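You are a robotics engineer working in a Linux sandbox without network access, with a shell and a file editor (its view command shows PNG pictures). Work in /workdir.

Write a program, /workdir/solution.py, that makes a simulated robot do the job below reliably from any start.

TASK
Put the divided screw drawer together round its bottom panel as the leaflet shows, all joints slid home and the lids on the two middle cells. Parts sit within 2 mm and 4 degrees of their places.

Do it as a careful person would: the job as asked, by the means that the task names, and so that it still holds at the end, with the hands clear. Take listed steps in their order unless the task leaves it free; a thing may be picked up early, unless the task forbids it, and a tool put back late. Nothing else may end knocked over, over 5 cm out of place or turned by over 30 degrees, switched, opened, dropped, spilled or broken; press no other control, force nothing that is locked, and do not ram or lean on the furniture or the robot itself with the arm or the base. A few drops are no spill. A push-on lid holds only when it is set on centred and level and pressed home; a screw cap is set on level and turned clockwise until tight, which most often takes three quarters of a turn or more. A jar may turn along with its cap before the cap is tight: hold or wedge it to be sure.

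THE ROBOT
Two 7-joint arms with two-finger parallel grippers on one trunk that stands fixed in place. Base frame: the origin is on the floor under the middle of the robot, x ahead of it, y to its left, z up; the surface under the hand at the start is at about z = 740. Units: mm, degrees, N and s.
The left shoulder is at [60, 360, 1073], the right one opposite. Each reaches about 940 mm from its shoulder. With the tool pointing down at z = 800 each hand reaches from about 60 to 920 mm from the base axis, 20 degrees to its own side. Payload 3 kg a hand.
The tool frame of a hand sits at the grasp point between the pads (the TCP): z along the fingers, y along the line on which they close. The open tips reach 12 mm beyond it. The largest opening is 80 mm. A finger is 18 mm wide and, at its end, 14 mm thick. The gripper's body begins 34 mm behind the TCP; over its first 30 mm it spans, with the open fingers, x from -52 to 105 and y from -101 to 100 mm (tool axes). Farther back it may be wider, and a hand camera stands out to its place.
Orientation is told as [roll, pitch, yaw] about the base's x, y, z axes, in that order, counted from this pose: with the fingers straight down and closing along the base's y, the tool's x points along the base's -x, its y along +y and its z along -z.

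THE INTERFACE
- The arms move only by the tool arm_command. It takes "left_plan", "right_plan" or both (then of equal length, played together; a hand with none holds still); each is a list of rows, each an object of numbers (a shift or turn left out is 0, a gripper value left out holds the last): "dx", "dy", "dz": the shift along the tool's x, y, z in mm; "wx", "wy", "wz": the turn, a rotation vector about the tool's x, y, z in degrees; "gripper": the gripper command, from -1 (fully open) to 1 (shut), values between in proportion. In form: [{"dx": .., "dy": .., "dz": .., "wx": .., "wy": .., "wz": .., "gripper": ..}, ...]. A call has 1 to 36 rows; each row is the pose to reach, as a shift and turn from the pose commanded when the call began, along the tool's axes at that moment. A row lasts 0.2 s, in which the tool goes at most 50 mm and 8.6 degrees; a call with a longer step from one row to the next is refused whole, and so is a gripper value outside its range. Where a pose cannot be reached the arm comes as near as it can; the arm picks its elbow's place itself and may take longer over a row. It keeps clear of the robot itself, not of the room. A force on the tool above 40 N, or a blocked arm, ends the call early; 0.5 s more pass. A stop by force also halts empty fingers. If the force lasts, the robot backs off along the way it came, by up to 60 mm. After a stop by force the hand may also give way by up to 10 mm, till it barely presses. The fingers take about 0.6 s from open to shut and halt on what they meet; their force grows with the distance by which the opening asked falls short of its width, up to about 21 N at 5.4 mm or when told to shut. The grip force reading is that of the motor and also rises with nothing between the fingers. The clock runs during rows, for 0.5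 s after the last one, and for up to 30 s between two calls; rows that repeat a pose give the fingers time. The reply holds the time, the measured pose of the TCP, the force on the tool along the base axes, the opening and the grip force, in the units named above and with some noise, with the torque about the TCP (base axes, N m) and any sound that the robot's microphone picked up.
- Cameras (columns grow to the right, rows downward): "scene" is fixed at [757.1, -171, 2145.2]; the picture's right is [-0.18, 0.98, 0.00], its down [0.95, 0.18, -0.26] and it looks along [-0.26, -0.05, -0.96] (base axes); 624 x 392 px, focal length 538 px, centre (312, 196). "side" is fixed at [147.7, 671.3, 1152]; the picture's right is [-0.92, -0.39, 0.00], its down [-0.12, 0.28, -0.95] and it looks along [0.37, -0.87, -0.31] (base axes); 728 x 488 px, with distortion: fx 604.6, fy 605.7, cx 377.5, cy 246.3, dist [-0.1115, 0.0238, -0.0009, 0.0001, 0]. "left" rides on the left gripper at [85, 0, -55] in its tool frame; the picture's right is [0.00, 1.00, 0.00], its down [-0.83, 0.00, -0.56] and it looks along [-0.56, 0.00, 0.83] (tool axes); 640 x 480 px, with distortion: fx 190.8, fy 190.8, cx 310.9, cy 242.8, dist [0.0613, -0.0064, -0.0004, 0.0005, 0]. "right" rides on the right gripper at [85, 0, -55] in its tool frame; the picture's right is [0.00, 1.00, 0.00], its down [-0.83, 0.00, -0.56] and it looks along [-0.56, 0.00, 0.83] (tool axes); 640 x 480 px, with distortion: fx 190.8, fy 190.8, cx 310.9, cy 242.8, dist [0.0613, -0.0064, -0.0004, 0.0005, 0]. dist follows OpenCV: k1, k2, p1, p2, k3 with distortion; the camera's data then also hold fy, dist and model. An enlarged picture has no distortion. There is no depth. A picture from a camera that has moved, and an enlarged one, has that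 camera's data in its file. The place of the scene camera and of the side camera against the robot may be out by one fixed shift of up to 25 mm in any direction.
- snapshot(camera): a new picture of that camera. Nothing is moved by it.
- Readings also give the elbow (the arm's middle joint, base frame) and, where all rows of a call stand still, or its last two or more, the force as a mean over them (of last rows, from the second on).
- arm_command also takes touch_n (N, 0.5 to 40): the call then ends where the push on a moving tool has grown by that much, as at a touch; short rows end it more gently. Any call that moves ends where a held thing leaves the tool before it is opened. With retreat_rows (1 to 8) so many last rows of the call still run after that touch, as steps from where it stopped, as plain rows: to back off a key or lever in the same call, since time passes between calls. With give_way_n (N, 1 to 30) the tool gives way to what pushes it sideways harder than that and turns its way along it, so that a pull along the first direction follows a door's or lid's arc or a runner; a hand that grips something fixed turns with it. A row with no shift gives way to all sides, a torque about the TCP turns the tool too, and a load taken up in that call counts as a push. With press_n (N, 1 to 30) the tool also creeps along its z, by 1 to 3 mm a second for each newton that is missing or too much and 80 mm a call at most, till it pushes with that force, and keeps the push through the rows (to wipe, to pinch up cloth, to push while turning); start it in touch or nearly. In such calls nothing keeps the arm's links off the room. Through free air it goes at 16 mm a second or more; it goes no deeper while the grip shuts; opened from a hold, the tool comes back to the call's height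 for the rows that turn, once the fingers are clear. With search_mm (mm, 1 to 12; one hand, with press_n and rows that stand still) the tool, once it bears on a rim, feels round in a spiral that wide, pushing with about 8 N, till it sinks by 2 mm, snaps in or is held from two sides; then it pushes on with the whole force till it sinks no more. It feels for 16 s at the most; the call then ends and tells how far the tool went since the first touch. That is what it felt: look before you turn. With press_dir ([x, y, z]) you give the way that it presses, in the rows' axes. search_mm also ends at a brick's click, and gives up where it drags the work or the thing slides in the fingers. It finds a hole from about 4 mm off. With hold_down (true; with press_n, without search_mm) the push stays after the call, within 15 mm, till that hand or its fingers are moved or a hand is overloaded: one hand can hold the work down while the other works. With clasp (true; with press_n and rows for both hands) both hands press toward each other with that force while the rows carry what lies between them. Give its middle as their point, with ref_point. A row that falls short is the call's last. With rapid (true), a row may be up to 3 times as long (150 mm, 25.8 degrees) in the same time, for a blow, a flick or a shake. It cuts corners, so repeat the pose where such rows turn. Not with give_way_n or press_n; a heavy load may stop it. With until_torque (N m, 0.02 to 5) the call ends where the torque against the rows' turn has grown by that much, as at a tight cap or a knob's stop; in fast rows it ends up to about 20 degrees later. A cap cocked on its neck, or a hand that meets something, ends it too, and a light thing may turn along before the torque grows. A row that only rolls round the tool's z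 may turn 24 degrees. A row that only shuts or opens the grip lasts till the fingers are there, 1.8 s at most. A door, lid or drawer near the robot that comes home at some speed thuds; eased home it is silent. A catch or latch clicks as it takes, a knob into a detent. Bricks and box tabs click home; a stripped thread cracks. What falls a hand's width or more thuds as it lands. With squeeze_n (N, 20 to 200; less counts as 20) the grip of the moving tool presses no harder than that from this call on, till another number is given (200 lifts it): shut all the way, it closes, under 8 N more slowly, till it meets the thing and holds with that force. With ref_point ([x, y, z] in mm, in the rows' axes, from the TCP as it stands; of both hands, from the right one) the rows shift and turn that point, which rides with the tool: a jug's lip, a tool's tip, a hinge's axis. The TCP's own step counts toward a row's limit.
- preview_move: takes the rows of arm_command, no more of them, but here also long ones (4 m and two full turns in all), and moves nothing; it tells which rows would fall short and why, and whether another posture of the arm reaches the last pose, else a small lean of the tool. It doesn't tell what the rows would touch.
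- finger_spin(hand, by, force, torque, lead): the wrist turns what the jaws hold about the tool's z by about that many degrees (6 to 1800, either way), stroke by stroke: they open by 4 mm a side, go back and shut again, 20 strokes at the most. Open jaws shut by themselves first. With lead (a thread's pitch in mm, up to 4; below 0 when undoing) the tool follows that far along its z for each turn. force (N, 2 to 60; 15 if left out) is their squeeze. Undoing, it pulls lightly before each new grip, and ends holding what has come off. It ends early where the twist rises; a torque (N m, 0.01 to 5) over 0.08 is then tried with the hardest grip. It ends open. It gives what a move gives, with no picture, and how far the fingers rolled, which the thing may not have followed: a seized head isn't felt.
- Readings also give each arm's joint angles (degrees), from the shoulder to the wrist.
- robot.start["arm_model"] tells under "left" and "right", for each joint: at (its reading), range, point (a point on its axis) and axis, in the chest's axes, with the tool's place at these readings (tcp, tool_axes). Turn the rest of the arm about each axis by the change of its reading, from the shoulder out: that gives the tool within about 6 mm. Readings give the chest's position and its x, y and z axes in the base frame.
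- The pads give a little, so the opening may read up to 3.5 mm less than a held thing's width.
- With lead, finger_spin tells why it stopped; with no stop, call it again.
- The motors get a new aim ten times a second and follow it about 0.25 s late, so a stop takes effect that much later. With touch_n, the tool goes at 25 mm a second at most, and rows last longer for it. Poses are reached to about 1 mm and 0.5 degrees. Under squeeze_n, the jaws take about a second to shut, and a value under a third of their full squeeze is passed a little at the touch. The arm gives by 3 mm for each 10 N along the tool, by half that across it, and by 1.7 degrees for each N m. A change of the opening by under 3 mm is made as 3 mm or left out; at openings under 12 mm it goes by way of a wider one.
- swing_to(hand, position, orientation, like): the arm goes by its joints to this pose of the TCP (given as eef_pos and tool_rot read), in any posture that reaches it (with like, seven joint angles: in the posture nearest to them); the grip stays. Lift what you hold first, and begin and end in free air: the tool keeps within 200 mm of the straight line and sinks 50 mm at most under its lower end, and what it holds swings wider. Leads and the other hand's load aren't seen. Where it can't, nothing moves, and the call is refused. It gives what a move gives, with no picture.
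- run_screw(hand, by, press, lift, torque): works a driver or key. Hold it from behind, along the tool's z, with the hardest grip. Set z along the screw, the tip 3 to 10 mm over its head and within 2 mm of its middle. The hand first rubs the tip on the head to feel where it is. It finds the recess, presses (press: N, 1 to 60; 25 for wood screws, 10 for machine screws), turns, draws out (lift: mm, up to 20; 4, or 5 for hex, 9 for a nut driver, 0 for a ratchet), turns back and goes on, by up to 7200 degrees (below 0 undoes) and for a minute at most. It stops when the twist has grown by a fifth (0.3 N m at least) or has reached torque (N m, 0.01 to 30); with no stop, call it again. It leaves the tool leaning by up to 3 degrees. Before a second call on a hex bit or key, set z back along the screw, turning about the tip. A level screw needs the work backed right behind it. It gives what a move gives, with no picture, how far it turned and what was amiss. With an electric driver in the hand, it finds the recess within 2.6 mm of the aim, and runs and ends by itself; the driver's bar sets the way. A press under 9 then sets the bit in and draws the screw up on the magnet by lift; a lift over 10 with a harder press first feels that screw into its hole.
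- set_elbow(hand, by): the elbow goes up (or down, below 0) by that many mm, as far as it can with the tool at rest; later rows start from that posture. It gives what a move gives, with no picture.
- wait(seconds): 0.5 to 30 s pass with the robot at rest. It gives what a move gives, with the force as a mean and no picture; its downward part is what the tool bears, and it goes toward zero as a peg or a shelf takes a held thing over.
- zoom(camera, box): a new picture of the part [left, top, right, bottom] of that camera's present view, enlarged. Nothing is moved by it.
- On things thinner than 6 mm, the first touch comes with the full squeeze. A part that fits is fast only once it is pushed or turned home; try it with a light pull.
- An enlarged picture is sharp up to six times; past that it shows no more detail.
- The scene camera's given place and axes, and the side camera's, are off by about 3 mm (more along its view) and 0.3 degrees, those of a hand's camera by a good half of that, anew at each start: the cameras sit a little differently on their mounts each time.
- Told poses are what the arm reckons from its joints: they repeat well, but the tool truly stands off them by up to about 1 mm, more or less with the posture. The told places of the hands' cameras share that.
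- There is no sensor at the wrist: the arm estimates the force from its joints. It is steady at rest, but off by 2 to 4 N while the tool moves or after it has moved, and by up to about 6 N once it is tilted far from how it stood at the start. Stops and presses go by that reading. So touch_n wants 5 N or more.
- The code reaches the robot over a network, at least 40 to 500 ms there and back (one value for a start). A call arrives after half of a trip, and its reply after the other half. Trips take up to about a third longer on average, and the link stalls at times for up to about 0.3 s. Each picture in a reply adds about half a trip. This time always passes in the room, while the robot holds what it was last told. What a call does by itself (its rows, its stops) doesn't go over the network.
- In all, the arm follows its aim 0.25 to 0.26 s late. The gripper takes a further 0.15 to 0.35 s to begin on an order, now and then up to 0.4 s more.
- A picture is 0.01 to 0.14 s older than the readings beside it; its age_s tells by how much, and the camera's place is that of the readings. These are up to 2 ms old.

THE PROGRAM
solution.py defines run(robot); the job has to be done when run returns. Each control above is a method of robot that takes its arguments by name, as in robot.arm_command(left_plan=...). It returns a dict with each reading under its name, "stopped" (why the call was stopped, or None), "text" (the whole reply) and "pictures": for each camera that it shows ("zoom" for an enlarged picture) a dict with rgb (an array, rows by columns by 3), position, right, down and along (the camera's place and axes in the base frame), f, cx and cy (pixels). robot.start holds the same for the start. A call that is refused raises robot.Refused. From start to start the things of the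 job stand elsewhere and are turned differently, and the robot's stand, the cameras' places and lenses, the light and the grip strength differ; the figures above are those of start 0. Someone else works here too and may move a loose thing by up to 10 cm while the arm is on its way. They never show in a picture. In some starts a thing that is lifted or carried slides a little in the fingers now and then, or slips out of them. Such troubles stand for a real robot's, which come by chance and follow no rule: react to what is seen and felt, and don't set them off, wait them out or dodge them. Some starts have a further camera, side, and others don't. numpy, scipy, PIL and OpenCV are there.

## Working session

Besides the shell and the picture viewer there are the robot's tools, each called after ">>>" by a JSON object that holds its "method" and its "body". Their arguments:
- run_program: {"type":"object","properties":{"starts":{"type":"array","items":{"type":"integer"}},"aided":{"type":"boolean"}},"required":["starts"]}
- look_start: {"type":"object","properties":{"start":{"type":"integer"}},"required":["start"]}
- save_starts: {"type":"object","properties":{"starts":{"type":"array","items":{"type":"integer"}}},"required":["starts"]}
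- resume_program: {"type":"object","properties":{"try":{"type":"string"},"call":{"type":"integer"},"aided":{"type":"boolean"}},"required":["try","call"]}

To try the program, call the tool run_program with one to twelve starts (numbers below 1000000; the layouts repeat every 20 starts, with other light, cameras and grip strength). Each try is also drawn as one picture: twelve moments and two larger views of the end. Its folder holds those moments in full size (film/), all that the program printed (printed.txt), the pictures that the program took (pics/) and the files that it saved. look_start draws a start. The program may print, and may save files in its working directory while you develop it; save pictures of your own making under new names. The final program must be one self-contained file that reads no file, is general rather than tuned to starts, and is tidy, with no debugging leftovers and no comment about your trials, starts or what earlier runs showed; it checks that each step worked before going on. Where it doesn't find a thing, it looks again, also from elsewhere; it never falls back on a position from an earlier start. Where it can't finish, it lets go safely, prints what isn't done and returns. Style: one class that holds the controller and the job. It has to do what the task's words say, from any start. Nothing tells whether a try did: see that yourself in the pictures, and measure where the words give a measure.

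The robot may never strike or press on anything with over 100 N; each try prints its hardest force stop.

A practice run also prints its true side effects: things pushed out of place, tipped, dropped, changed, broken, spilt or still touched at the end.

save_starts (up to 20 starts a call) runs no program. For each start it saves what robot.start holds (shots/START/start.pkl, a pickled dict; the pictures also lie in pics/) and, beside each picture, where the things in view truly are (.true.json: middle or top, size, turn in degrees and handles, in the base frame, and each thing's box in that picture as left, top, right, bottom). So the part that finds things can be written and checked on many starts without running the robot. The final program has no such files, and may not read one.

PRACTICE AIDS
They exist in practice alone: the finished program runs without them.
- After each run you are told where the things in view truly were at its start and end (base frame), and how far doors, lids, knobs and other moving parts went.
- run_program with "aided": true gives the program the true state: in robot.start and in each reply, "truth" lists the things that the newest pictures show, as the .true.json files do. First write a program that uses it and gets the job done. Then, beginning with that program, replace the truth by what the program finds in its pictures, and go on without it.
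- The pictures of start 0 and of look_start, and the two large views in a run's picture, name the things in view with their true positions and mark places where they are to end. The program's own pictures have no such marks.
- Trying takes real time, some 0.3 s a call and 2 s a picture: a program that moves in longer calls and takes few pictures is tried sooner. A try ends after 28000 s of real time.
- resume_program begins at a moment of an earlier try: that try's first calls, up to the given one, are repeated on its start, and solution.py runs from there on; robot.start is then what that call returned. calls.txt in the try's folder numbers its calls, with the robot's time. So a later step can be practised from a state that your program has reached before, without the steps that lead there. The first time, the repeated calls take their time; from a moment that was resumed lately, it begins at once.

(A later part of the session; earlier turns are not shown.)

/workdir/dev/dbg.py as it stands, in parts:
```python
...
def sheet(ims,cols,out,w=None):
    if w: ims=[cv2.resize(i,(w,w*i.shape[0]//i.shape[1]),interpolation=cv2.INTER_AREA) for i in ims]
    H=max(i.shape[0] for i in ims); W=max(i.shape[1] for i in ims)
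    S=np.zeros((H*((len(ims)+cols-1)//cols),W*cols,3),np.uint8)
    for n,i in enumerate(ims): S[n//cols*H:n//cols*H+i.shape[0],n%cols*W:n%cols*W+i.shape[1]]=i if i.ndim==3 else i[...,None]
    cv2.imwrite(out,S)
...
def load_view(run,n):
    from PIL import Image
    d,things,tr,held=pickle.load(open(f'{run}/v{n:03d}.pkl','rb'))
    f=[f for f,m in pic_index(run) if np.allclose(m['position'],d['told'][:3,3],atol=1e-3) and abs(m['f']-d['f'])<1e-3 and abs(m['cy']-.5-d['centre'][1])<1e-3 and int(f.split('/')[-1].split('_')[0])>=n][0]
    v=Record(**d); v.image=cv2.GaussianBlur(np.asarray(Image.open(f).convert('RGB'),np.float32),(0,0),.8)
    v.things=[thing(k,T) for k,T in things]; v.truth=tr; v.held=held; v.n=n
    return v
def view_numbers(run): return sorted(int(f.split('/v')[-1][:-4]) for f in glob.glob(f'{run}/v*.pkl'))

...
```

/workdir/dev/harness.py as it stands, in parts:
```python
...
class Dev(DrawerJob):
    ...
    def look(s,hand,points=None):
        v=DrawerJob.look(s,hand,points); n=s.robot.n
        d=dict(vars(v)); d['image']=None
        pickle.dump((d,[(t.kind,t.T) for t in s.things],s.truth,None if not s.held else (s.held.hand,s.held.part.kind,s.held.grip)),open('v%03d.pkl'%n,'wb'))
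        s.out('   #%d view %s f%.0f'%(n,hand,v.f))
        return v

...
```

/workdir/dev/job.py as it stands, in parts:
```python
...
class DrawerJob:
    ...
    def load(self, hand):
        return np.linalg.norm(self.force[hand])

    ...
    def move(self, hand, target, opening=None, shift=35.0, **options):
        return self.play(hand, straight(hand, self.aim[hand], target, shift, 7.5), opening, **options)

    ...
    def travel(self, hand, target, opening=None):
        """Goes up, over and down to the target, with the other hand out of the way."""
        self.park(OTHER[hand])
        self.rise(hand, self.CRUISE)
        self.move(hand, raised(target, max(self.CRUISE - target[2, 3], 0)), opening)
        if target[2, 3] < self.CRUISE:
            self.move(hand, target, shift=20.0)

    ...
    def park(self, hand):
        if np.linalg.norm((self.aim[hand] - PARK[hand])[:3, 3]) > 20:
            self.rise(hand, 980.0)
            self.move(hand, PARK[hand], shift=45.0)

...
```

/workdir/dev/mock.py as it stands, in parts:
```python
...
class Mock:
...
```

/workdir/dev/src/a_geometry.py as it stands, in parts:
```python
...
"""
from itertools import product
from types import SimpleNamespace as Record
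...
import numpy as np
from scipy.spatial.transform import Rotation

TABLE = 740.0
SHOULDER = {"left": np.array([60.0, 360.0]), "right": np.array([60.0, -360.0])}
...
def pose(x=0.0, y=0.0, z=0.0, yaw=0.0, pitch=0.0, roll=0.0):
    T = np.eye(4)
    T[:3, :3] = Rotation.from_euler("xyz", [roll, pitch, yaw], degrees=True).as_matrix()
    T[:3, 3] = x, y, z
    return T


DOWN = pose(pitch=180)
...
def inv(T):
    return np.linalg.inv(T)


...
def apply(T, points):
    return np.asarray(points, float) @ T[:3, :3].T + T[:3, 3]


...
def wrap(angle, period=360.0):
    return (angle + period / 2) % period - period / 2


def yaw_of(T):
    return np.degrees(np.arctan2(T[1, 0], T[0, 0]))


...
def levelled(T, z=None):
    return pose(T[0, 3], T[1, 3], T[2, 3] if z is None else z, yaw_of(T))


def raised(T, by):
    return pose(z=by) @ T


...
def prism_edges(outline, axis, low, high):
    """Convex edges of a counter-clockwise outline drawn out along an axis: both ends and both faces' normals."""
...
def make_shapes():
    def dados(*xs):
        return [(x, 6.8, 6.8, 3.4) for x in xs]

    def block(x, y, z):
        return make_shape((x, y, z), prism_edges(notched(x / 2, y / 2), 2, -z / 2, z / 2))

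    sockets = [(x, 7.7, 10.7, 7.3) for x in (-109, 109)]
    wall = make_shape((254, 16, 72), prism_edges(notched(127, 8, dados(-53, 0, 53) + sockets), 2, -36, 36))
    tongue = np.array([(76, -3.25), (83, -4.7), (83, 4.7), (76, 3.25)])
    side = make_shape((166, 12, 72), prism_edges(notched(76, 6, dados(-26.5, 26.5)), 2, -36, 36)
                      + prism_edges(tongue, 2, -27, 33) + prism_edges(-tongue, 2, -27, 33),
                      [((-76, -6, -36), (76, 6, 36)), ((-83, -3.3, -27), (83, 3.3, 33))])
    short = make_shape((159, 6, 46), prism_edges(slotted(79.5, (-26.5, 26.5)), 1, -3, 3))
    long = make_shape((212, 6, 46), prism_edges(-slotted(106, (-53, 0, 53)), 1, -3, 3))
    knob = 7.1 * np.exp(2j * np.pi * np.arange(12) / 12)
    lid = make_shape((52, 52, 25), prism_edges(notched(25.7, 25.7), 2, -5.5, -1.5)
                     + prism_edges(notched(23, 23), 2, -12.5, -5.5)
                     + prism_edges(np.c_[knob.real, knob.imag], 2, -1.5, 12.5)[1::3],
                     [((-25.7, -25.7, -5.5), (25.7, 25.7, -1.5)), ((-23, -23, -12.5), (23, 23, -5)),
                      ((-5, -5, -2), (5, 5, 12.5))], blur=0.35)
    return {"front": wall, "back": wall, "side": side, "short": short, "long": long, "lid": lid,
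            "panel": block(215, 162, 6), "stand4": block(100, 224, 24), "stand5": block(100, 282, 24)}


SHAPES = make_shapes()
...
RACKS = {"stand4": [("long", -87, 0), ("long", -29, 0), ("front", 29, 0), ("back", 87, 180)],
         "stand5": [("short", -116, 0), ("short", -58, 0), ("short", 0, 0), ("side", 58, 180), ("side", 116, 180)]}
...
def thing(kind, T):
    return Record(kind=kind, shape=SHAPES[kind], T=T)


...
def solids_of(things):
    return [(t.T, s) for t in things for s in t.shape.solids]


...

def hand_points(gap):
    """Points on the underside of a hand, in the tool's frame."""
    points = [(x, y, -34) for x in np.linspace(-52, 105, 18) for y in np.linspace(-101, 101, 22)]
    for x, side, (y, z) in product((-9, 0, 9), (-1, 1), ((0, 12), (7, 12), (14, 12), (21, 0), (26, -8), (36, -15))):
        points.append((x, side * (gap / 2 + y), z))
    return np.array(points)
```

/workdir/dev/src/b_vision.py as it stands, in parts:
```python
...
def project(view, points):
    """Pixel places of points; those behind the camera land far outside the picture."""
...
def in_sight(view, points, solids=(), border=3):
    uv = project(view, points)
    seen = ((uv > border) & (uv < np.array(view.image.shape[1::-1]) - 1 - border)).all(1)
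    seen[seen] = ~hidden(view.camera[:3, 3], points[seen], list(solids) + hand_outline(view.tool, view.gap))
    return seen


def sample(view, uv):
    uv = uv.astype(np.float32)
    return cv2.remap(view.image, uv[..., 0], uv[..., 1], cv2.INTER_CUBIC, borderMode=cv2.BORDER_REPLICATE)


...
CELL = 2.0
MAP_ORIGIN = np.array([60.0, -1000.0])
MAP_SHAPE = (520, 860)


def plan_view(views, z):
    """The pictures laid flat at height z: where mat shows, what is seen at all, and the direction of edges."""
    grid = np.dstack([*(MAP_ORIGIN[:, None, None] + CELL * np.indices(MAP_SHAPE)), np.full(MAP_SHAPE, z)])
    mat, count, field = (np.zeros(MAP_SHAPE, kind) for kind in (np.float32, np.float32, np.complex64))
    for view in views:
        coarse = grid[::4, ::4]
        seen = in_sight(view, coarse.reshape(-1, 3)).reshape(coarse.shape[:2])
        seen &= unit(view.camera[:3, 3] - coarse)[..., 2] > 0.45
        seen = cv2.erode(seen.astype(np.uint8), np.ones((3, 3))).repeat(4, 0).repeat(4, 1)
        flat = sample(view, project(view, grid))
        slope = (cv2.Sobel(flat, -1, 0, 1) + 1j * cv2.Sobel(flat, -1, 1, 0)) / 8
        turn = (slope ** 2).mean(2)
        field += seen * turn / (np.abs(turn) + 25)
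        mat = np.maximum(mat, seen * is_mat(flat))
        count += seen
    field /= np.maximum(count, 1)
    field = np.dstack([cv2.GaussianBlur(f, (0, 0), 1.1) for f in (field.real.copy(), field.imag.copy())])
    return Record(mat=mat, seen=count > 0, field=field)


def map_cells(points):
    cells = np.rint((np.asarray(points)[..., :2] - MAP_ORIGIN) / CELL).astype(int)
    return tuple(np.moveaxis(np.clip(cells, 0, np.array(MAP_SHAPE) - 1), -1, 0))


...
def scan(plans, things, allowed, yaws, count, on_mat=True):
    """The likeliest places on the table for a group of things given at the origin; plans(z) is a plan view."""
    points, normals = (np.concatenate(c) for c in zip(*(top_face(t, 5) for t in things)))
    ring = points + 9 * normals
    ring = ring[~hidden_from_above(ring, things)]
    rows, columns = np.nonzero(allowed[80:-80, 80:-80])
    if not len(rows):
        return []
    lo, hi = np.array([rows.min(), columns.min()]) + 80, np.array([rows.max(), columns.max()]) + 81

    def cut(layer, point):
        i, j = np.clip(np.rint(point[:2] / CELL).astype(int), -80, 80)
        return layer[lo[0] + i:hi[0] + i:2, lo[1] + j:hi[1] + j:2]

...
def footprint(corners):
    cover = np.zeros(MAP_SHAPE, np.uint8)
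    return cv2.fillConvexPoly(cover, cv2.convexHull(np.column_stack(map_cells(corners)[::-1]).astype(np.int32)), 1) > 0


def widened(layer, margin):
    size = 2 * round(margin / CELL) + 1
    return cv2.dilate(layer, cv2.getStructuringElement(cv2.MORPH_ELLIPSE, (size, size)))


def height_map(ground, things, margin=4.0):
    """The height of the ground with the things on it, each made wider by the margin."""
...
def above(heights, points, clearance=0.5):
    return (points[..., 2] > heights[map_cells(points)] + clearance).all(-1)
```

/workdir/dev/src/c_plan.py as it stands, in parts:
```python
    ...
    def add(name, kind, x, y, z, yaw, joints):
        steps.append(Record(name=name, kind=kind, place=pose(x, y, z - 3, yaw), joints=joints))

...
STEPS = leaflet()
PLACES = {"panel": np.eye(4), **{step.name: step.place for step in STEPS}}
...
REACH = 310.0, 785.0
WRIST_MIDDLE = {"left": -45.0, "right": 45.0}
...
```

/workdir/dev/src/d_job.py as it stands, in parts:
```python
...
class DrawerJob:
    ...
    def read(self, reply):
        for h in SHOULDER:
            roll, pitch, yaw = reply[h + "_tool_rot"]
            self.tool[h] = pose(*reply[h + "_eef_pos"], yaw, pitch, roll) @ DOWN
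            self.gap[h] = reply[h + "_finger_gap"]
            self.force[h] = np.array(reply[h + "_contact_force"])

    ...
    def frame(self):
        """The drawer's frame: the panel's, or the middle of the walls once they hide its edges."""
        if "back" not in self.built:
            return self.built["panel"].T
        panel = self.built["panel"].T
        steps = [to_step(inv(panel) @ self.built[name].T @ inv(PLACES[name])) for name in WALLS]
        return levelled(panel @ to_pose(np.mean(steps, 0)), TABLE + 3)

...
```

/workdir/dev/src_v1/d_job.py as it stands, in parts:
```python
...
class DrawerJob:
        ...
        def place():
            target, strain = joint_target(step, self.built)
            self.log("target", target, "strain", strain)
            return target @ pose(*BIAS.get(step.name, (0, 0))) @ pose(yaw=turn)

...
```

View /workdir/pics/a.png

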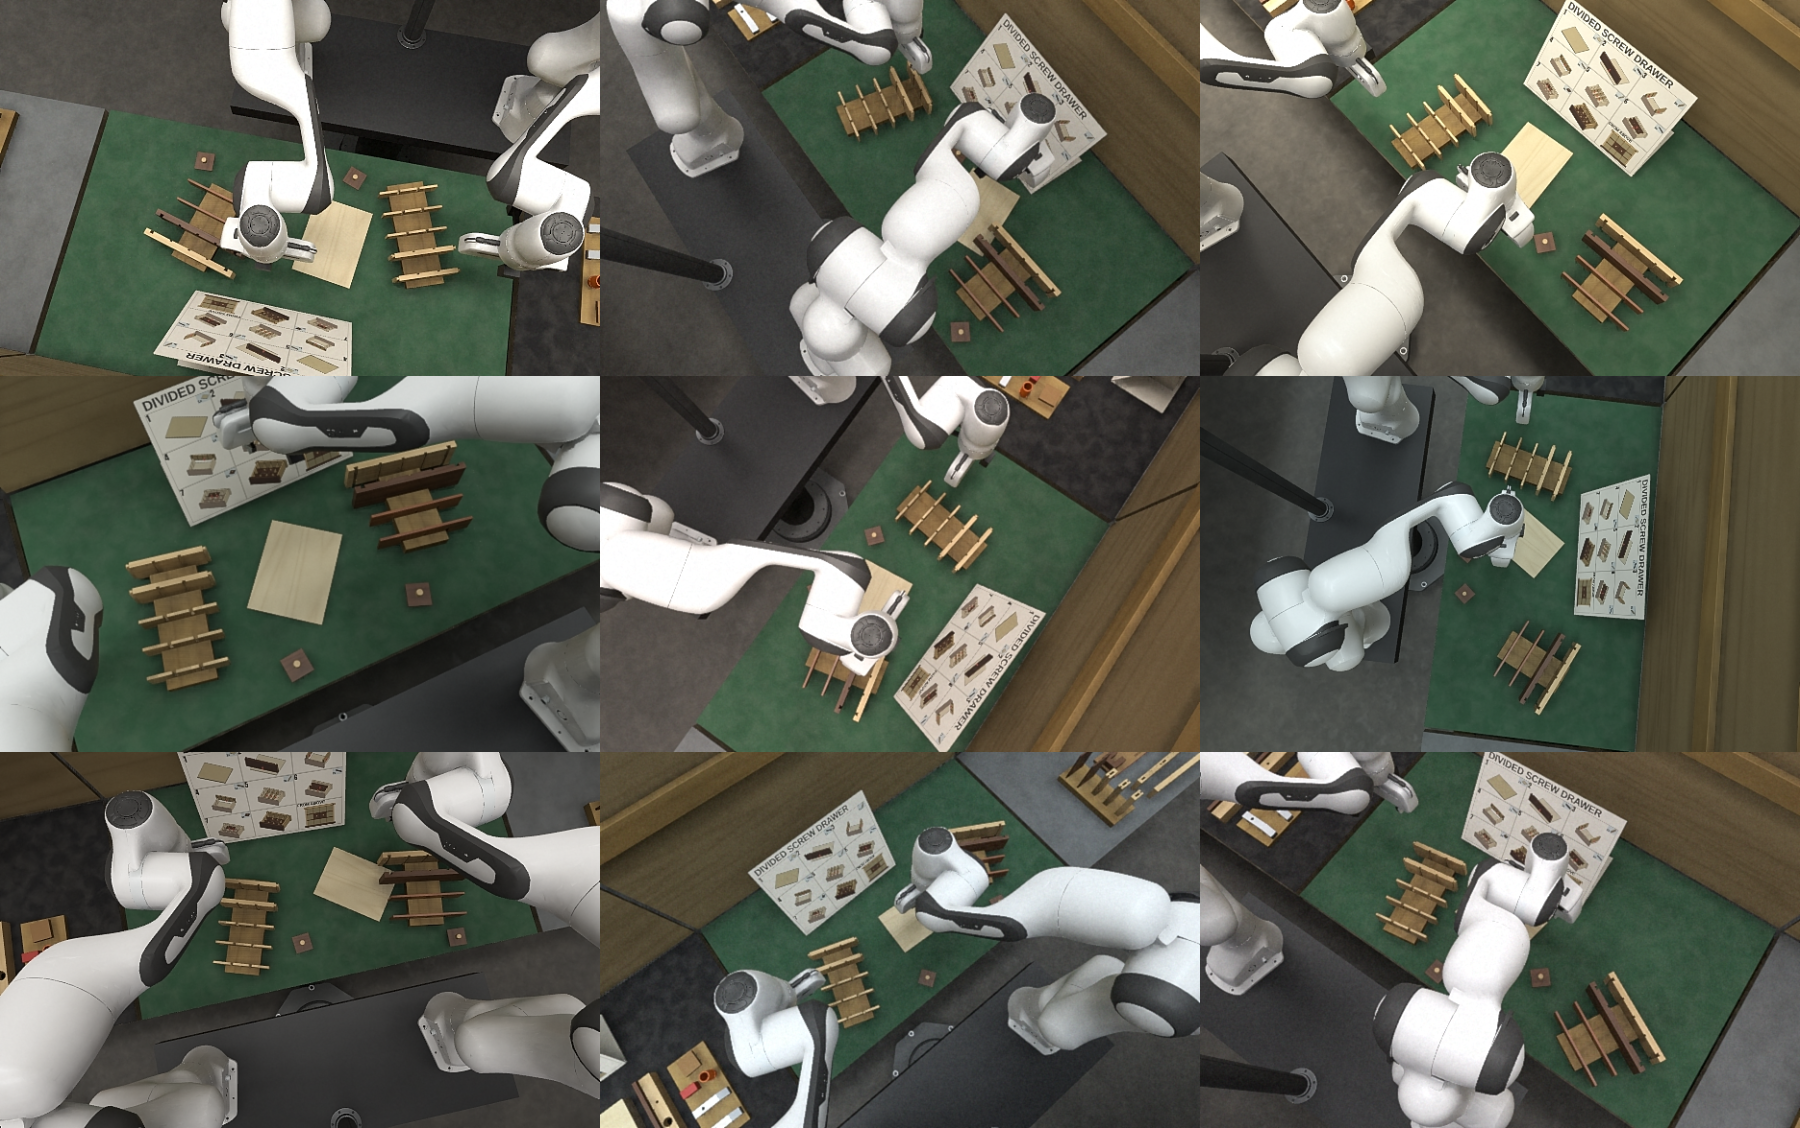

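```bash
cd /workdir/dev; cp -r src src_v2; python - <<'E'
def sub(f,a,b):
    s=open(f).read(); assert s.count(a)>=1,(f,a); open(f,'w').write(s.replace(a,b,1))
A,B,C,D=['src/'+n for n in ('a_geometry.py','b_vision.py','c_plan.py','d_job.py')]
sub(A,"from itertools import product","from functools import cache\nfrom itertools import islice, product")
sub(A,"from scipy.spatial.transform","from scipy.spatial import KDTree\nfrom scipy.spatial.transform")
sub(A,'''prism_edges(np.c_[knob.real, knob.imag], 2, -1.5, 12.5)[1::3],''','''[edge for k, edge in enumerate(prism_edges(np.c_[knob.real, knob.imag], 2, -2, 12.5)) if k % 3 < 2],''')
sub(A,'''                      ((-5, -5, -2), (5, 5, 12.5))], blur=0.35)''','''                      ((-5.5, -5.5, -2), (5.5, 5.5, 12.5))], blur=0.35)''')
sub(A,'''def hand_points(gap):
    """Points on the underside of a hand, in the tool's frame."""
    points = [(x, y, -34) for x in np.linspace(-52, 105, 18) for y in np.linspace(-101, 101, 22)]''',
'''def border(lo, hi, z, spacing=10.0):
    """Points round a level rectangle."""
    xs, ys = (np.linspace(a, b, int(np.ceil((b - a) / spacing)) + 1) for a, b in zip(lo, hi))
    return np.array([(x, y, z) for x in xs for y in ys if x in xs[[0, -1]] or y in ys[[0, -1]]])


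def hand_points(gap, outline_only=False):
    """Points on the underside of a hand, in the tool's frame."""
    points = [(x, y, -34) for x in np.linspace(-52, 105, 18) for y in np.linspace(-101, 101, 22)]
    if outline_only:
        points = list(border((-52, -101), (105, 101), -34, 16))''')

sub(B,'''def plan_view(views, z):
    """The pictures laid flat at height z: where mat shows, what is seen at all, and the direction of edges."""
    grid = np.dstack([*(MAP_ORIGIN[:, None, None] + CELL * np.indices(MAP_SHAPE)), np.full(MAP_SHAPE, z)])''',
'''def plan_view(views, z, solids=()):
    """The pictures laid flat at height z: where mat shows, what is seen at all, and the direction of edges."""
    grid = np.dstack([MAP_POINTS, np.full(MAP_SHAPE, z)])''')
sub(B,"MAP_SHAPE = (520, 860)\n","MAP_SHAPE = (560, 860)\nMAP_POINTS = MAP_ORIGIN + CELL * np.dstack(np.indices(MAP_SHAPE))\n")
sub(B,"seen = in_sight(view, coarse.reshape(-1, 3)).reshape","seen = in_sight(view, coarse.reshape(-1, 3), solids).reshape")
sub(B,'''    rows, columns = np.nonzero(allowed[80:-80, 80:-80])''','''    rows, columns = np.nonzero(allowed[80:-80, 80:-80])''')
s=open(B).read()
s+='''

def narrowed(mask, margin):
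    return widened((~mask).astype(np.uint8), margin) == 0


def largest(mask):
    _, labels, stats, _ = cv2.connectedComponentsWithStats(mask.astype(np.uint8))
    return labels == 1 + np.argmax(np.r_[stats[1:, cv2.CC_STAT_AREA], 0])


def mat_of(plan):
    """The whole mat, with what stands on it."""
    green = largest(widened(narrowed(plan.mat > 0.5, 6).astype(np.uint8), 6) > 0)
    return footprint(MAP_POINTS[green]) if green.any() else green


def ground_of(views, things, mat):
    """The height of the table. The large thing on it that is no part is the leaflet, which leans back."""
    plan = plan_view(views, TABLE, solids_of(things))
    core = largest(narrowed(mat & plan.seen & (plan.mat < 0.5), 30))
    behind = np.maximum.accumulate(widened(core.astype(np.uint8), 30), axis=0)
    return (TABLE + 2.2 * CELL * np.cumsum(behind, axis=0)).astype(np.float32)
'''
open(B,'w').write(s)

s=open(C).read()
s+='''

# ---------------------------------------------------------------- room to build

def spread_out(sites, points):
    """The points as they lie for each site (x, y, yaw)."""
    turn = np.exp(1j * np.radians(sites[:, 2:]))
    flat = (points[:, 0] + 1j * points[:, 1]) * turn + sites[:, :1] + 1j * sites[:, 1:2]
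    return np.stack([flat.real, flat.imag, np.broadcast_to(points[:, 2], flat.shape)], -1)


def site_of(T):
    return np.array([T[0, 3], T[1, 3], yaw_of(T)])


def good_sites(sites, ground, mat, things, margin):
    """Which sites leave the margin round the drawer and round the hands at its walls, and lie within the reach of
    the hands that can fetch the boards."""
    outline = border((-127, -92.5), (127, 92.5), TABLE + 1)
    hands = [apply(raised(PLACES[name], TABLE + 3) @ pose(0, 0, 26, flip) @ DOWN, hand_points(26, True))
             for name in WALLS for flip in (0, 180)]
    good = narrowed(mat, margin)[map_cells(spread_out(sites, outline))].all(1)
    heights = height_map(ground, [t for t in things if t.kind != "front"], margin)
    good[good] = above(heights, spread_out(sites[good], np.concatenate([outline] + hands)))
    for step, t in product(STEPS, things):
        if t.kind == step.kind:
            reached = np.zeros(len(sites), bool)
            for shoulder in SHOULDER.values():
                span = np.linalg.norm(spread_out(sites, step.place[None, :3, 3])[:, 0, :2] - shoulder, axis=1)
                if np.linalg.norm(t.T[:2, 3] - shoulder) < REACH[1]:
                    reached |= (span > REACH[0] + margin) & (span < REACH[1] - margin)
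            good &= reached
    return good


PUSH_STRIDE = 20.0
PANEL_GYRATION = 72.0


@cache
def ways_to_push():
    """Pushes with both open fingertips on an edge of the panel, in the panel's frame. The panel follows the
    fingers as long as the line of force passes between them; it turns by that line's distance from its middle."""
    pushes = []
    for side, skew, miss, aside in product(range(4), (-15, 0, 15), (-44, -22, 0, 22, 44), (-28, 0, 28)):
        depth, width = SHAPES["panel"].half[[side % 2, 1 - side % 2]]
        middle = -depth * np.tan(np.radians(skew)) - miss + aside
        if abs(middle) + 52 > width:
            continue
        edge, turn = pose(yaw=90 * side), np.degrees(PUSH_STRIDE * miss / PANEL_GYRATION ** 2)
        way = edge @ pose(yaw=skew)
        stride = way @ pose(yaw=turn / 2) @ pose(PUSH_STRIDE) @ pose(yaw=turn / 2) @ inv(way)
        motions = [np.linalg.matrix_power(stride, k) for k in range(6)]
        for flip, lean in product((0, 180), (0, 18)):
            tip = edge @ pose(-depth, middle, -1.5, 0, lean) @ pose(-9, 0, 12, flip) @ DOWN
            tools = [pose(*(edge[:3, 0] * -9)) @ tip] + [M @ tip for M in motions[1:]]
            pushes.append(Record(motions=motions, tools=tools, cost=abs(skew) + abs(aside) / 2 + lean + abs(miss) / 4))
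    return pushes


def plan_pushes(start, ground, mat, things):
    """The fewest pushes that bring the panel to a good site; None if there is no way."""
    if good_sites(site_of(start)[None], ground, mat, things, 5)[0]:
        return []
    grid = np.array(list(product(range(300, 860, 8), range(-500, 300, 8), range(0, 180, 8))), float)
    grid = grid[narrowed(mat & (height_map(ground, things) <= TABLE), 40)[map_cells(grid)]]
    for margin in (20, 12):
        goals = grid[good_sites(grid, ground, mat, things, margin)]
        if len(goals) > 20:
            break
    if not len(goals):
        return None
    tree = KDTree(np.concatenate([goals + (0, 0, turn) for turn in (-360, -180, 0, 180)]) * (1, 1, 2))
    pushes = ways_to_push()
    tools, motions = np.array([p.tools for p in pushes]), np.array([p.motions for p in pushes])
    hand = np.c_[hand_points(80, True), np.ones(len(hand_points(80, True)))].T.astype(np.float32)
    rim = np.c_[border((-107.5, -81), (107.5, 81), 0, 25), np.ones(32)].T.astype(np.float32)
    high = height_map(ground, things, 6)
    low = np.where(mat, height_map(ground, [t for t in things if t.kind in RACKS], 2), np.inf)
    beam = [Record(T=start, plan=[], cost=0.0)]
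    for _ in range(5):
        reached = []
        for state in beam:
            here, ends = (state.T @ tools).astype(np.float32), (state.T @ motions).astype(np.float32)
            free = above(high, (here @ hand).swapaxes(2, 3)[..., :3], -0.5)
            free[:, 1:] &= above(low, (ends[:, 1:] @ rim).swapaxes(2, 3)[..., :3])
            sites = np.dstack([ends[..., 0, 3], ends[..., 1, 3], np.degrees(np.arctan2(ends[..., 1, 0], ends[..., 0, 0]))])
            left = tree.query(sites * (1, 1, 2))[0]
            for name, shoulder in SHOULDER.items():
                out = here[..., :2, 3] - 200 * here[..., :2, 2] - shoulder
                span = np.linalg.norm(out, axis=2)
                facing = np.degrees(np.arctan2(-here[..., 1, 0], -here[..., 0, 0]) - np.arctan2(out[..., 1], out[..., 0]))
                able = (span > REACH[0]) & (span < REACH[1]) & (np.abs(wrap(facing - WRIST_MIDDLE[name])) < 145)
                for i, k in zip(*np.nonzero(np.logical_and.accumulate(free & able, axis=1)[:, 1:])):
                    cost = state.cost + pushes[i].cost + 4 * k + span[i, 0] / 50
                    reached.append((max(left[i, k + 1], 6) + cost / 40, cost, state, name, i, k + 1))
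        beam, taken = [], set()
        for rank, cost, state, name, i, k in sorted(reached, key=lambda r: r[0]):
            T = state.T @ pushes[i].motions[k]
            cell = tuple(np.rint(site_of(T) / (20, 20, 10)))
            if cell not in taken and len(beam) < 30:
                taken.add(cell)
                push = Record(hand=name, tools=state.T @ tools[i, :k + 1], panels=state.T @ motions[i, :k + 1])
                beam.append(Record(T=T, plan=state.plan + [push], cost=cost))
                if rank - cost / 40 < 6.5:
                    return beam[-1].plan
    return None


def drawer_at(T):
    return [thing(step.kind, T @ step.place) for step in STEPS[:4]] + [thing("panel", T)]


def free_spots(part, heights, mat):
    """Places on the mat where the part can stand, those with room round them and near it first."""
    room = CELL * cv2.distanceTransform((mat & (heights <= TABLE)).astype(np.uint8), cv2.DIST_L2, 5)
    sites = np.array(list(product(range(240, 860, 20), range(-800, 500, 20), range(0, 360, 45))), float)
    sites[:, 2] += yaw_of(part.T)
    half = part.shape.half
    clear = room[map_cells(spread_out(sites, border(-half[:2], half[:2], 0, 15)))].min(1)
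    cost = np.linalg.norm(sites[:, :2] - part.T[:2, 3], axis=1) - 4 * np.minimum(clear, 80)
    order = np.argsort(cost + np.abs(wrap(sites[:, 2] - yaw_of(part.T))))
    return [pose(x, y, TABLE + half[2], yaw) for x, y, yaw in sites[order[clear[order] > 25]][:2400:6]]
'''
open(C,'w').write(s)
E
./build.sh; cat > t12.py <<'E'
from dbg import *
from mock import Mock
import time
ims=[]
for s in map(int,sys.argv[1:]):
    m=Mock(s); W=m.W; P=[t for t in W if t.kind=='panel'][0]
    mat=footprint(np.array([(250,-850),(1000,-850),(1000,450),(250,450)])+(200*(s==3),0)); ground=np.full(MAP_SHAPE,TABLE,np.float32)
    for E,b in m.extra:
        f=footprint(apply(levelled(E),[(0,-210,0),(0,210,0),(400,-210,0),(400,210,0)])); ground=(TABLE+2.2*CELL*np.cumsum(f,0)).astype('f4')
    fixed=[t for t in W if t.kind not in('panel','lid')]
    t0=time.time(); pl=plan_pushes(P.T,ground,mat,fixed); print(s,'%.1fs'%(time.time()-t0),None if pl is None else [(p.hand[0],len(p.tools)-1,site_of(p.panels[-1]).round().tolist()) for p in pl])
    if pl:
        h=height_map(ground,W,0); im=cv2.cvtColor(np.clip(255-(h-740)*2,60,255).astype('u1'),cv2.COLOR_GRAY2BGR)
        def poly(p,c): cv2.polylines(im,[np.column_stack(map_cells(p)[::-1]).astype('i4')],True,c,1)
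        for p in pl:
            poly(apply(p.panels[-1],[(-107,-81,0),(107,-81,0),(107,81,0),(-107,81,0)]),(0,160,0))
            for T in p.tools[:1]: poly(apply(T,[(-52,-101,-34),(105,-101,-34),(105,101,-34),(-52,101,-34)]),(255,0,0)); poly(apply(T,[(0,-47,12),(0,47,12)]),(255,0,255))
        poly(apply(pl[-1].panels[-1],[(-127,-92,0),(127,-92,0),(127,92,0),(-127,92,0)]),(0,0,255))
        im=im[60:440,140:680][::-1,::-1].copy(); cv2.putText(im,str(s),(5,25),0,1,(0,0,0),2); ims.append(im)
sheet(ims,3,'/workdir/pics/a.png')
E
OMP_NUM_THREADS=1 python t12.py $(seq 0 19)
```

```text
0 0.1s []
1 0.0s []
2 18.1s None
3 10.7s [('r', 3, [765.0, -206.0, -157.0]), ('r', 5, [680.0, -160.0, -109.0]), ('r', 3, [626.0, -134.0, -123.0])]
4 0.0s []
5 0.0s []
6 0.0s []
7 0.0s []
8 12.4s [('r', 3, [522.0, -145.0, 127.0])]
9 5.5s [('r', 1, [508.0, -133.0, 19.0])]
10 7.2s [('r', 2, [608.0, -141.0, 86.0]), ('r', 1, [628.0, -137.0, 86.0]), ('r', 5, [531.0, -146.0, 135.0]), ('r', 5, [610.0, -90.0, 86.0]), ('r', 3, [550.0, -86.0, 86.0])]
11 12.8s [('r', 2, [522.0, -1.0, -35.0])]
12 10.4s [('r', 3, [567.0, -131.0, -58.0])]
13 7.0s None
14 6.8s [('l', 2, [543.0, -179.0, 165.0]), ('r', 1, [523.0, -174.0, 165.0])]
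15 0.0s []
16 0.0s []
17 14.3s [('r', 3, [460.0, -176.0, -84.0])]
18 5.9s [('r', 3, [483.0, -126.0, -99.0])]
19 0.0s []
```

View /workdir/pics/a.png

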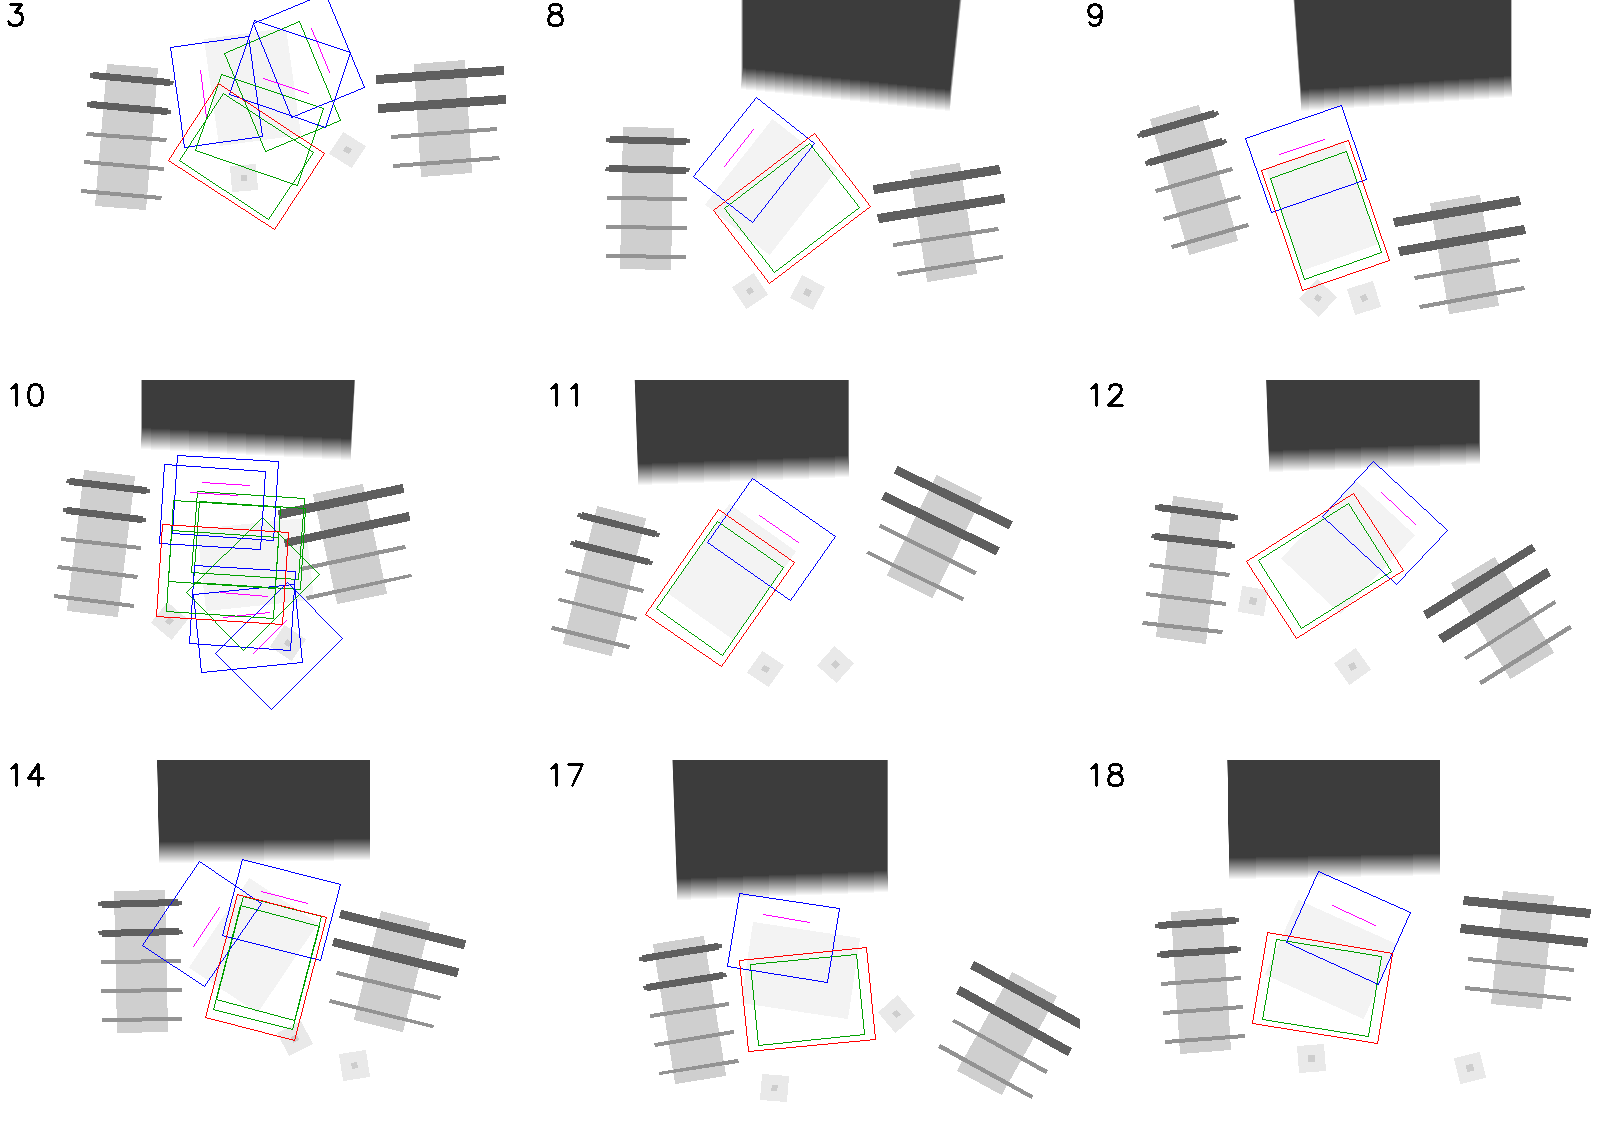

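```bash
cd /workdir; cat > solution.py <<'E'
import sys; sys.path.insert(0,'/workdir/dev')
from harness import *
def run(robot):
    j=Dev(robot); j.park('left'); j.park('right')
    j.move('left',pose(420,130,1000,-90)@DOWN)
    for yaw in (0,90,180):
        j.move('right',pose(450,-150,1090,yaw)@DOWN,80)
        T=j.tool['right']; v=j.look('left',apply(T,list(product((-110,110),(-110,110),(15,-150)))))
        pickle.dump(T,open('T%d.pkl'%yaw,'wb'))
    j.park('left');j.park('right')
    for k,(h,x,y) in enumerate((('left',420,240),('left',560,20),('right',560,-260),('right',420,-520))):
        j.travel(h,pose(x,y,1080)@DOWN,80); j.look(h)
E
sed -i "s/pose(420,130,1000,-90)@DOWN/pose(420,170,1000,-90,-50)@DOWN/" solution.py
```

```text
(no output)
```

>>> {"method": "run_program", "body": {"starts": [13], "aided": true}}

```text
start 13: the program ran to its end; ended at 50 s after 20 calls; force stops 0; side effects: none; picture: runs/020_start13/film.png
truly, at the start (base frame, mm): drawer bottom panel middle [504.0, -189.0, 743.0], turned -126.0 degrees; walnut drawer front middle [472.0, -381.0, 784.0], turned -99.0 degrees; drawer back middle [529.0, -390.0, 784.0], turned 81.0 degrees; dovetailed drawer side middle [497.0, 140.0, 784.0], turned 72.0 degrees; long divider middle [358.0, -362.0, 771.0], turned -99.0 degrees; walnut cell lid middle [360.0, 10.0, 752.0], turned -85.0 degrees; dovetailed drawer side middle [553.0, 122.0, 784.0], turned 72.0 degrees; long divider middle [415.0, -372.0, 771.0], turned -99.0 degrees; walnut cell lid middle [280.0, -440.0, 752.0], turned -4.0 degrees; short divider middle [332.0, 194.0, 771.0], turned -108.0 degrees; short divider middle [387.0, 176.0, 771.0], turned -108.0 degrees; short divider middle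 [442.0, 158.0, 771.0], turned -108.0 degrees; five-slot stand middle [442.0, 158.0, 752.0], turned -108.0 degrees; four-slot stand middle [443.0, -376.0, 752.0], turned -99.0 degrees; screw drawer leaflet middle [802.0, 8.0, 873.0], turned -93.0 degrees
truly, at the end (base frame, mm): drawer bottom panel middle [504.0, -189.0, 743.0], turned -126.0 degrees; walnut drawer front middle [472.0, -381.0, 784.0], turned -99.0 degrees; drawer back middle [529.0, -390.0, 784.0], turned 81.0 degrees; dovetailed drawer side middle [497.0, 140.0, 784.0], turned 72.0 degrees; long divider middle [358.0, -362.0, 771.0], turned -99.0 degrees; walnut cell lid middle [360.0, 10.0, 752.0], turned -85.0 degrees; dovetailed drawer side middle [553.0, 122.0, 784.0], turned 72.0 degrees; long divider middle [415.0, -372.0, 771.0], turned -99.0 degrees; walnut cell lid middle [280.0, -440.0, 752.0], turned -4.0 degrees; short divider middle [332.0, 194.0, 771.0], turned -108.0 degrees; short divider middle [387.0, 176.0, 771.0], turned -108.0 degrees; short divider middle [442.0, 158.0, 771.0], turned -108.0 degrees; hold-down arm middle [414.0, 749.0, 768.0], turned -90.0 degrees; hold-down arm middle [342.0, 749.0, 768.0], turned -90.0 degrees; four-slot stand middle [443.0, -376.0, 752.0], turned -99.0 degrees; clamp board middle [450.0, 755.0, 747.0], turned -90.0 degrees
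```

```bash
cd /workdir/dev; cat > t13.py <<'E'
from dbg import *
run='../runs/020_start13'; ims=[]
for n,yaw in zip(view_numbers(run),(0,90,180)):
    v=load_view(run,n); T=pickle.load(open(f'{run}/T{yaw}.pkl','rb'))
    g=np.arange(-130,130,.4); h=np.arange(-190,30,.4); A,Z=np.meshgrid(g,h)
    P=np.dstack([A,0*A,Z]) if yaw!=90 else np.dstack([0*A,A,Z])
    im=np.clip(sample(v,project(v,apply(T,P))),0,255).astype('u1')[...,::-1].copy()
    for a in range(-120,121,20): x=int((a+130)/.4); cv2.line(im,(x,0),(x,12),(0,0,255)); cv2.putText(im,str(a),(x-14,26),0,.4,(0,0,255)); im[::8,x]=(0,0,255)
    for z in range(-180,21,20): y=int((z+190)/.4); cv2.putText(im,str(z),(0,y),0,.4,(0,0,255)); im[y,::8]=(0,0,255)
    ims.append(im); print(apply(inv(T),v.camera[:3,3]))
sheet(ims,3,'/workdir/pics/a.png')
E
python t13.py
```

```text
[ 29.4 418.3 119.4]
[-417.8    28.54  120.  ]
[ -30.52 -417.    118.94]
```

View /workdir/pics/a.png

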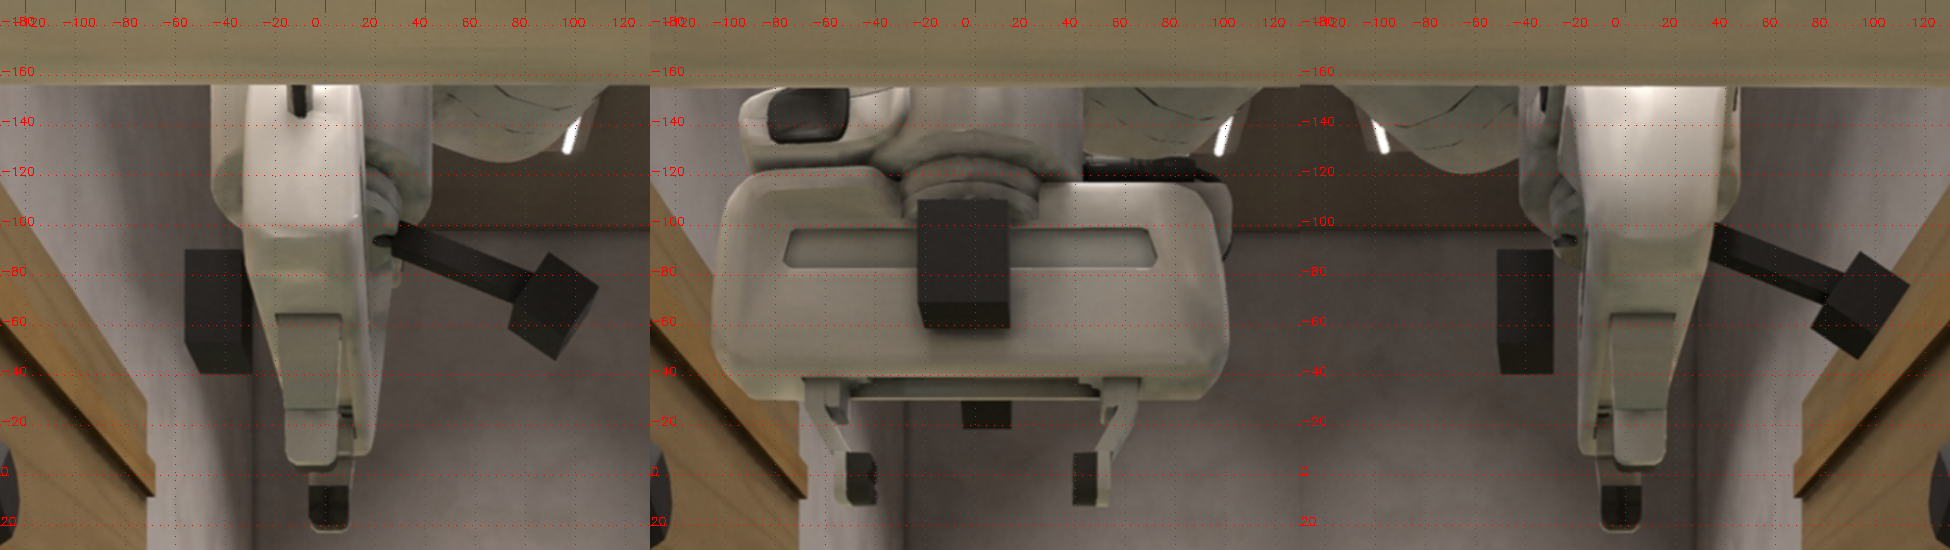

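```bash
cd /workdir/dev; python - <<'E'
A,B,C,D=['src/'+n for n in ('a_geometry.py','b_vision.py','c_plan.py','d_job.py')]
s=open(A).read(); a=s.index("def hand_points(")
s=s[:a]+'''def hand_points(gap):
    """Points on the underside of a hand, in the tool's frame: its bar, its two cameras and its fingers."""
    fingers = [(x, side * (gap / 2 + y), z) for x, side in product((-9, 9), (-1, 1))
               for y, z in ((0, 12), (7, 12), (14, 12), (15, -9), (29, -24))]
    return np.concatenate([border((-21, -102), (21, 102), -34, 14), border((-53, -19), (-28, 19), -41, 14),
                           border((70, -14), (108, 14), -41, 14), fingers,
                           list(product((-32, 32), (-102, 102), (-85,)))])
'''
open(A,'w').write(s)
s=open(C).read().replace("hand_points(26, True)","hand_points(26)").replace("np.c_[hand_points(80, True), np.ones(len(hand_points(80, True)))].T.astype(np.float32)","np.insert(hand_points(80), 3, 1, axis=1).T.astype(np.float32)").replace("np.c_[border((-107.5, -81), (107.5, 81), 0, 25), np.ones(32)].T.astype(np.float32)","np.insert(border((-107.5, -81), (107.5, 81), 0, 25), 3, 1, axis=1).T.astype(np.float32)").replace("pose(-depth, middle, -1.5, 0, lean)","pose(-depth, middle, -2.4, 0, lean)")
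open(C,'w').write(s)
s=open('t12.py').read().replace("[(-52,-101,-34),(105,-101,-34),(105,101,-34),(-52,101,-34)]","[(-21,-101,-34),(21,-101,-34),(21,-14,-34),(108,-14,-41),(108,14,-41),(21,14,-34),(21,101,-34),(-21,101,-34)]"); open('t12.py','w').write(s)
E
./build.sh; OMP_NUM_THREADS=1 python t12.py $(seq 0 19)
```

```text
0 0.0s []
1 0.0s []
2 19.6s [('r', 3, [485.0, -293.0, -176.0]), ('r', 5, [386.0, -295.0, -151.0]), ('l', 4, [452.0, -251.0, -171.0]), ('l', 1, [472.0, -248.0, -171.0])]
3 15.2s [('r', 3, [765.0, -206.0, -157.0]), ('r', 5, [680.0, -160.0, -109.0]), ('r', 3, [626.0, -134.0, -123.0])]
4 0.0s []
5 0.0s []
6 0.0s []
7 0.0s []
8 0.0s []
9 0.0s []
10 14.1s [('r', 3, [628.0, -138.0, 81.0]), ('r', 3, [569.0, -129.0, 111.0]), ('r', 5, [470.0, -138.0, 111.0]), ('r', 3, [456.0, -80.0, 96.0])]
11 0.0s []
12 17.1s [('r', 2, [578.0, -206.0, -43.0])]
13 8.5s [('r', 1, [523.0, -195.0, -121.0]), ('r', 4, [453.0, -160.0, -82.0]), ('r', 4, [530.0, -142.0, -102.0]), ('r', 5, [441.0, -97.0, -102.0])]
14 0.0s []
15 0.0s []
16 0.1s []
17 15.7s [('r', 3, [460.0, -176.0, -84.0])]
18 0.0s []
19 0.0s []
```

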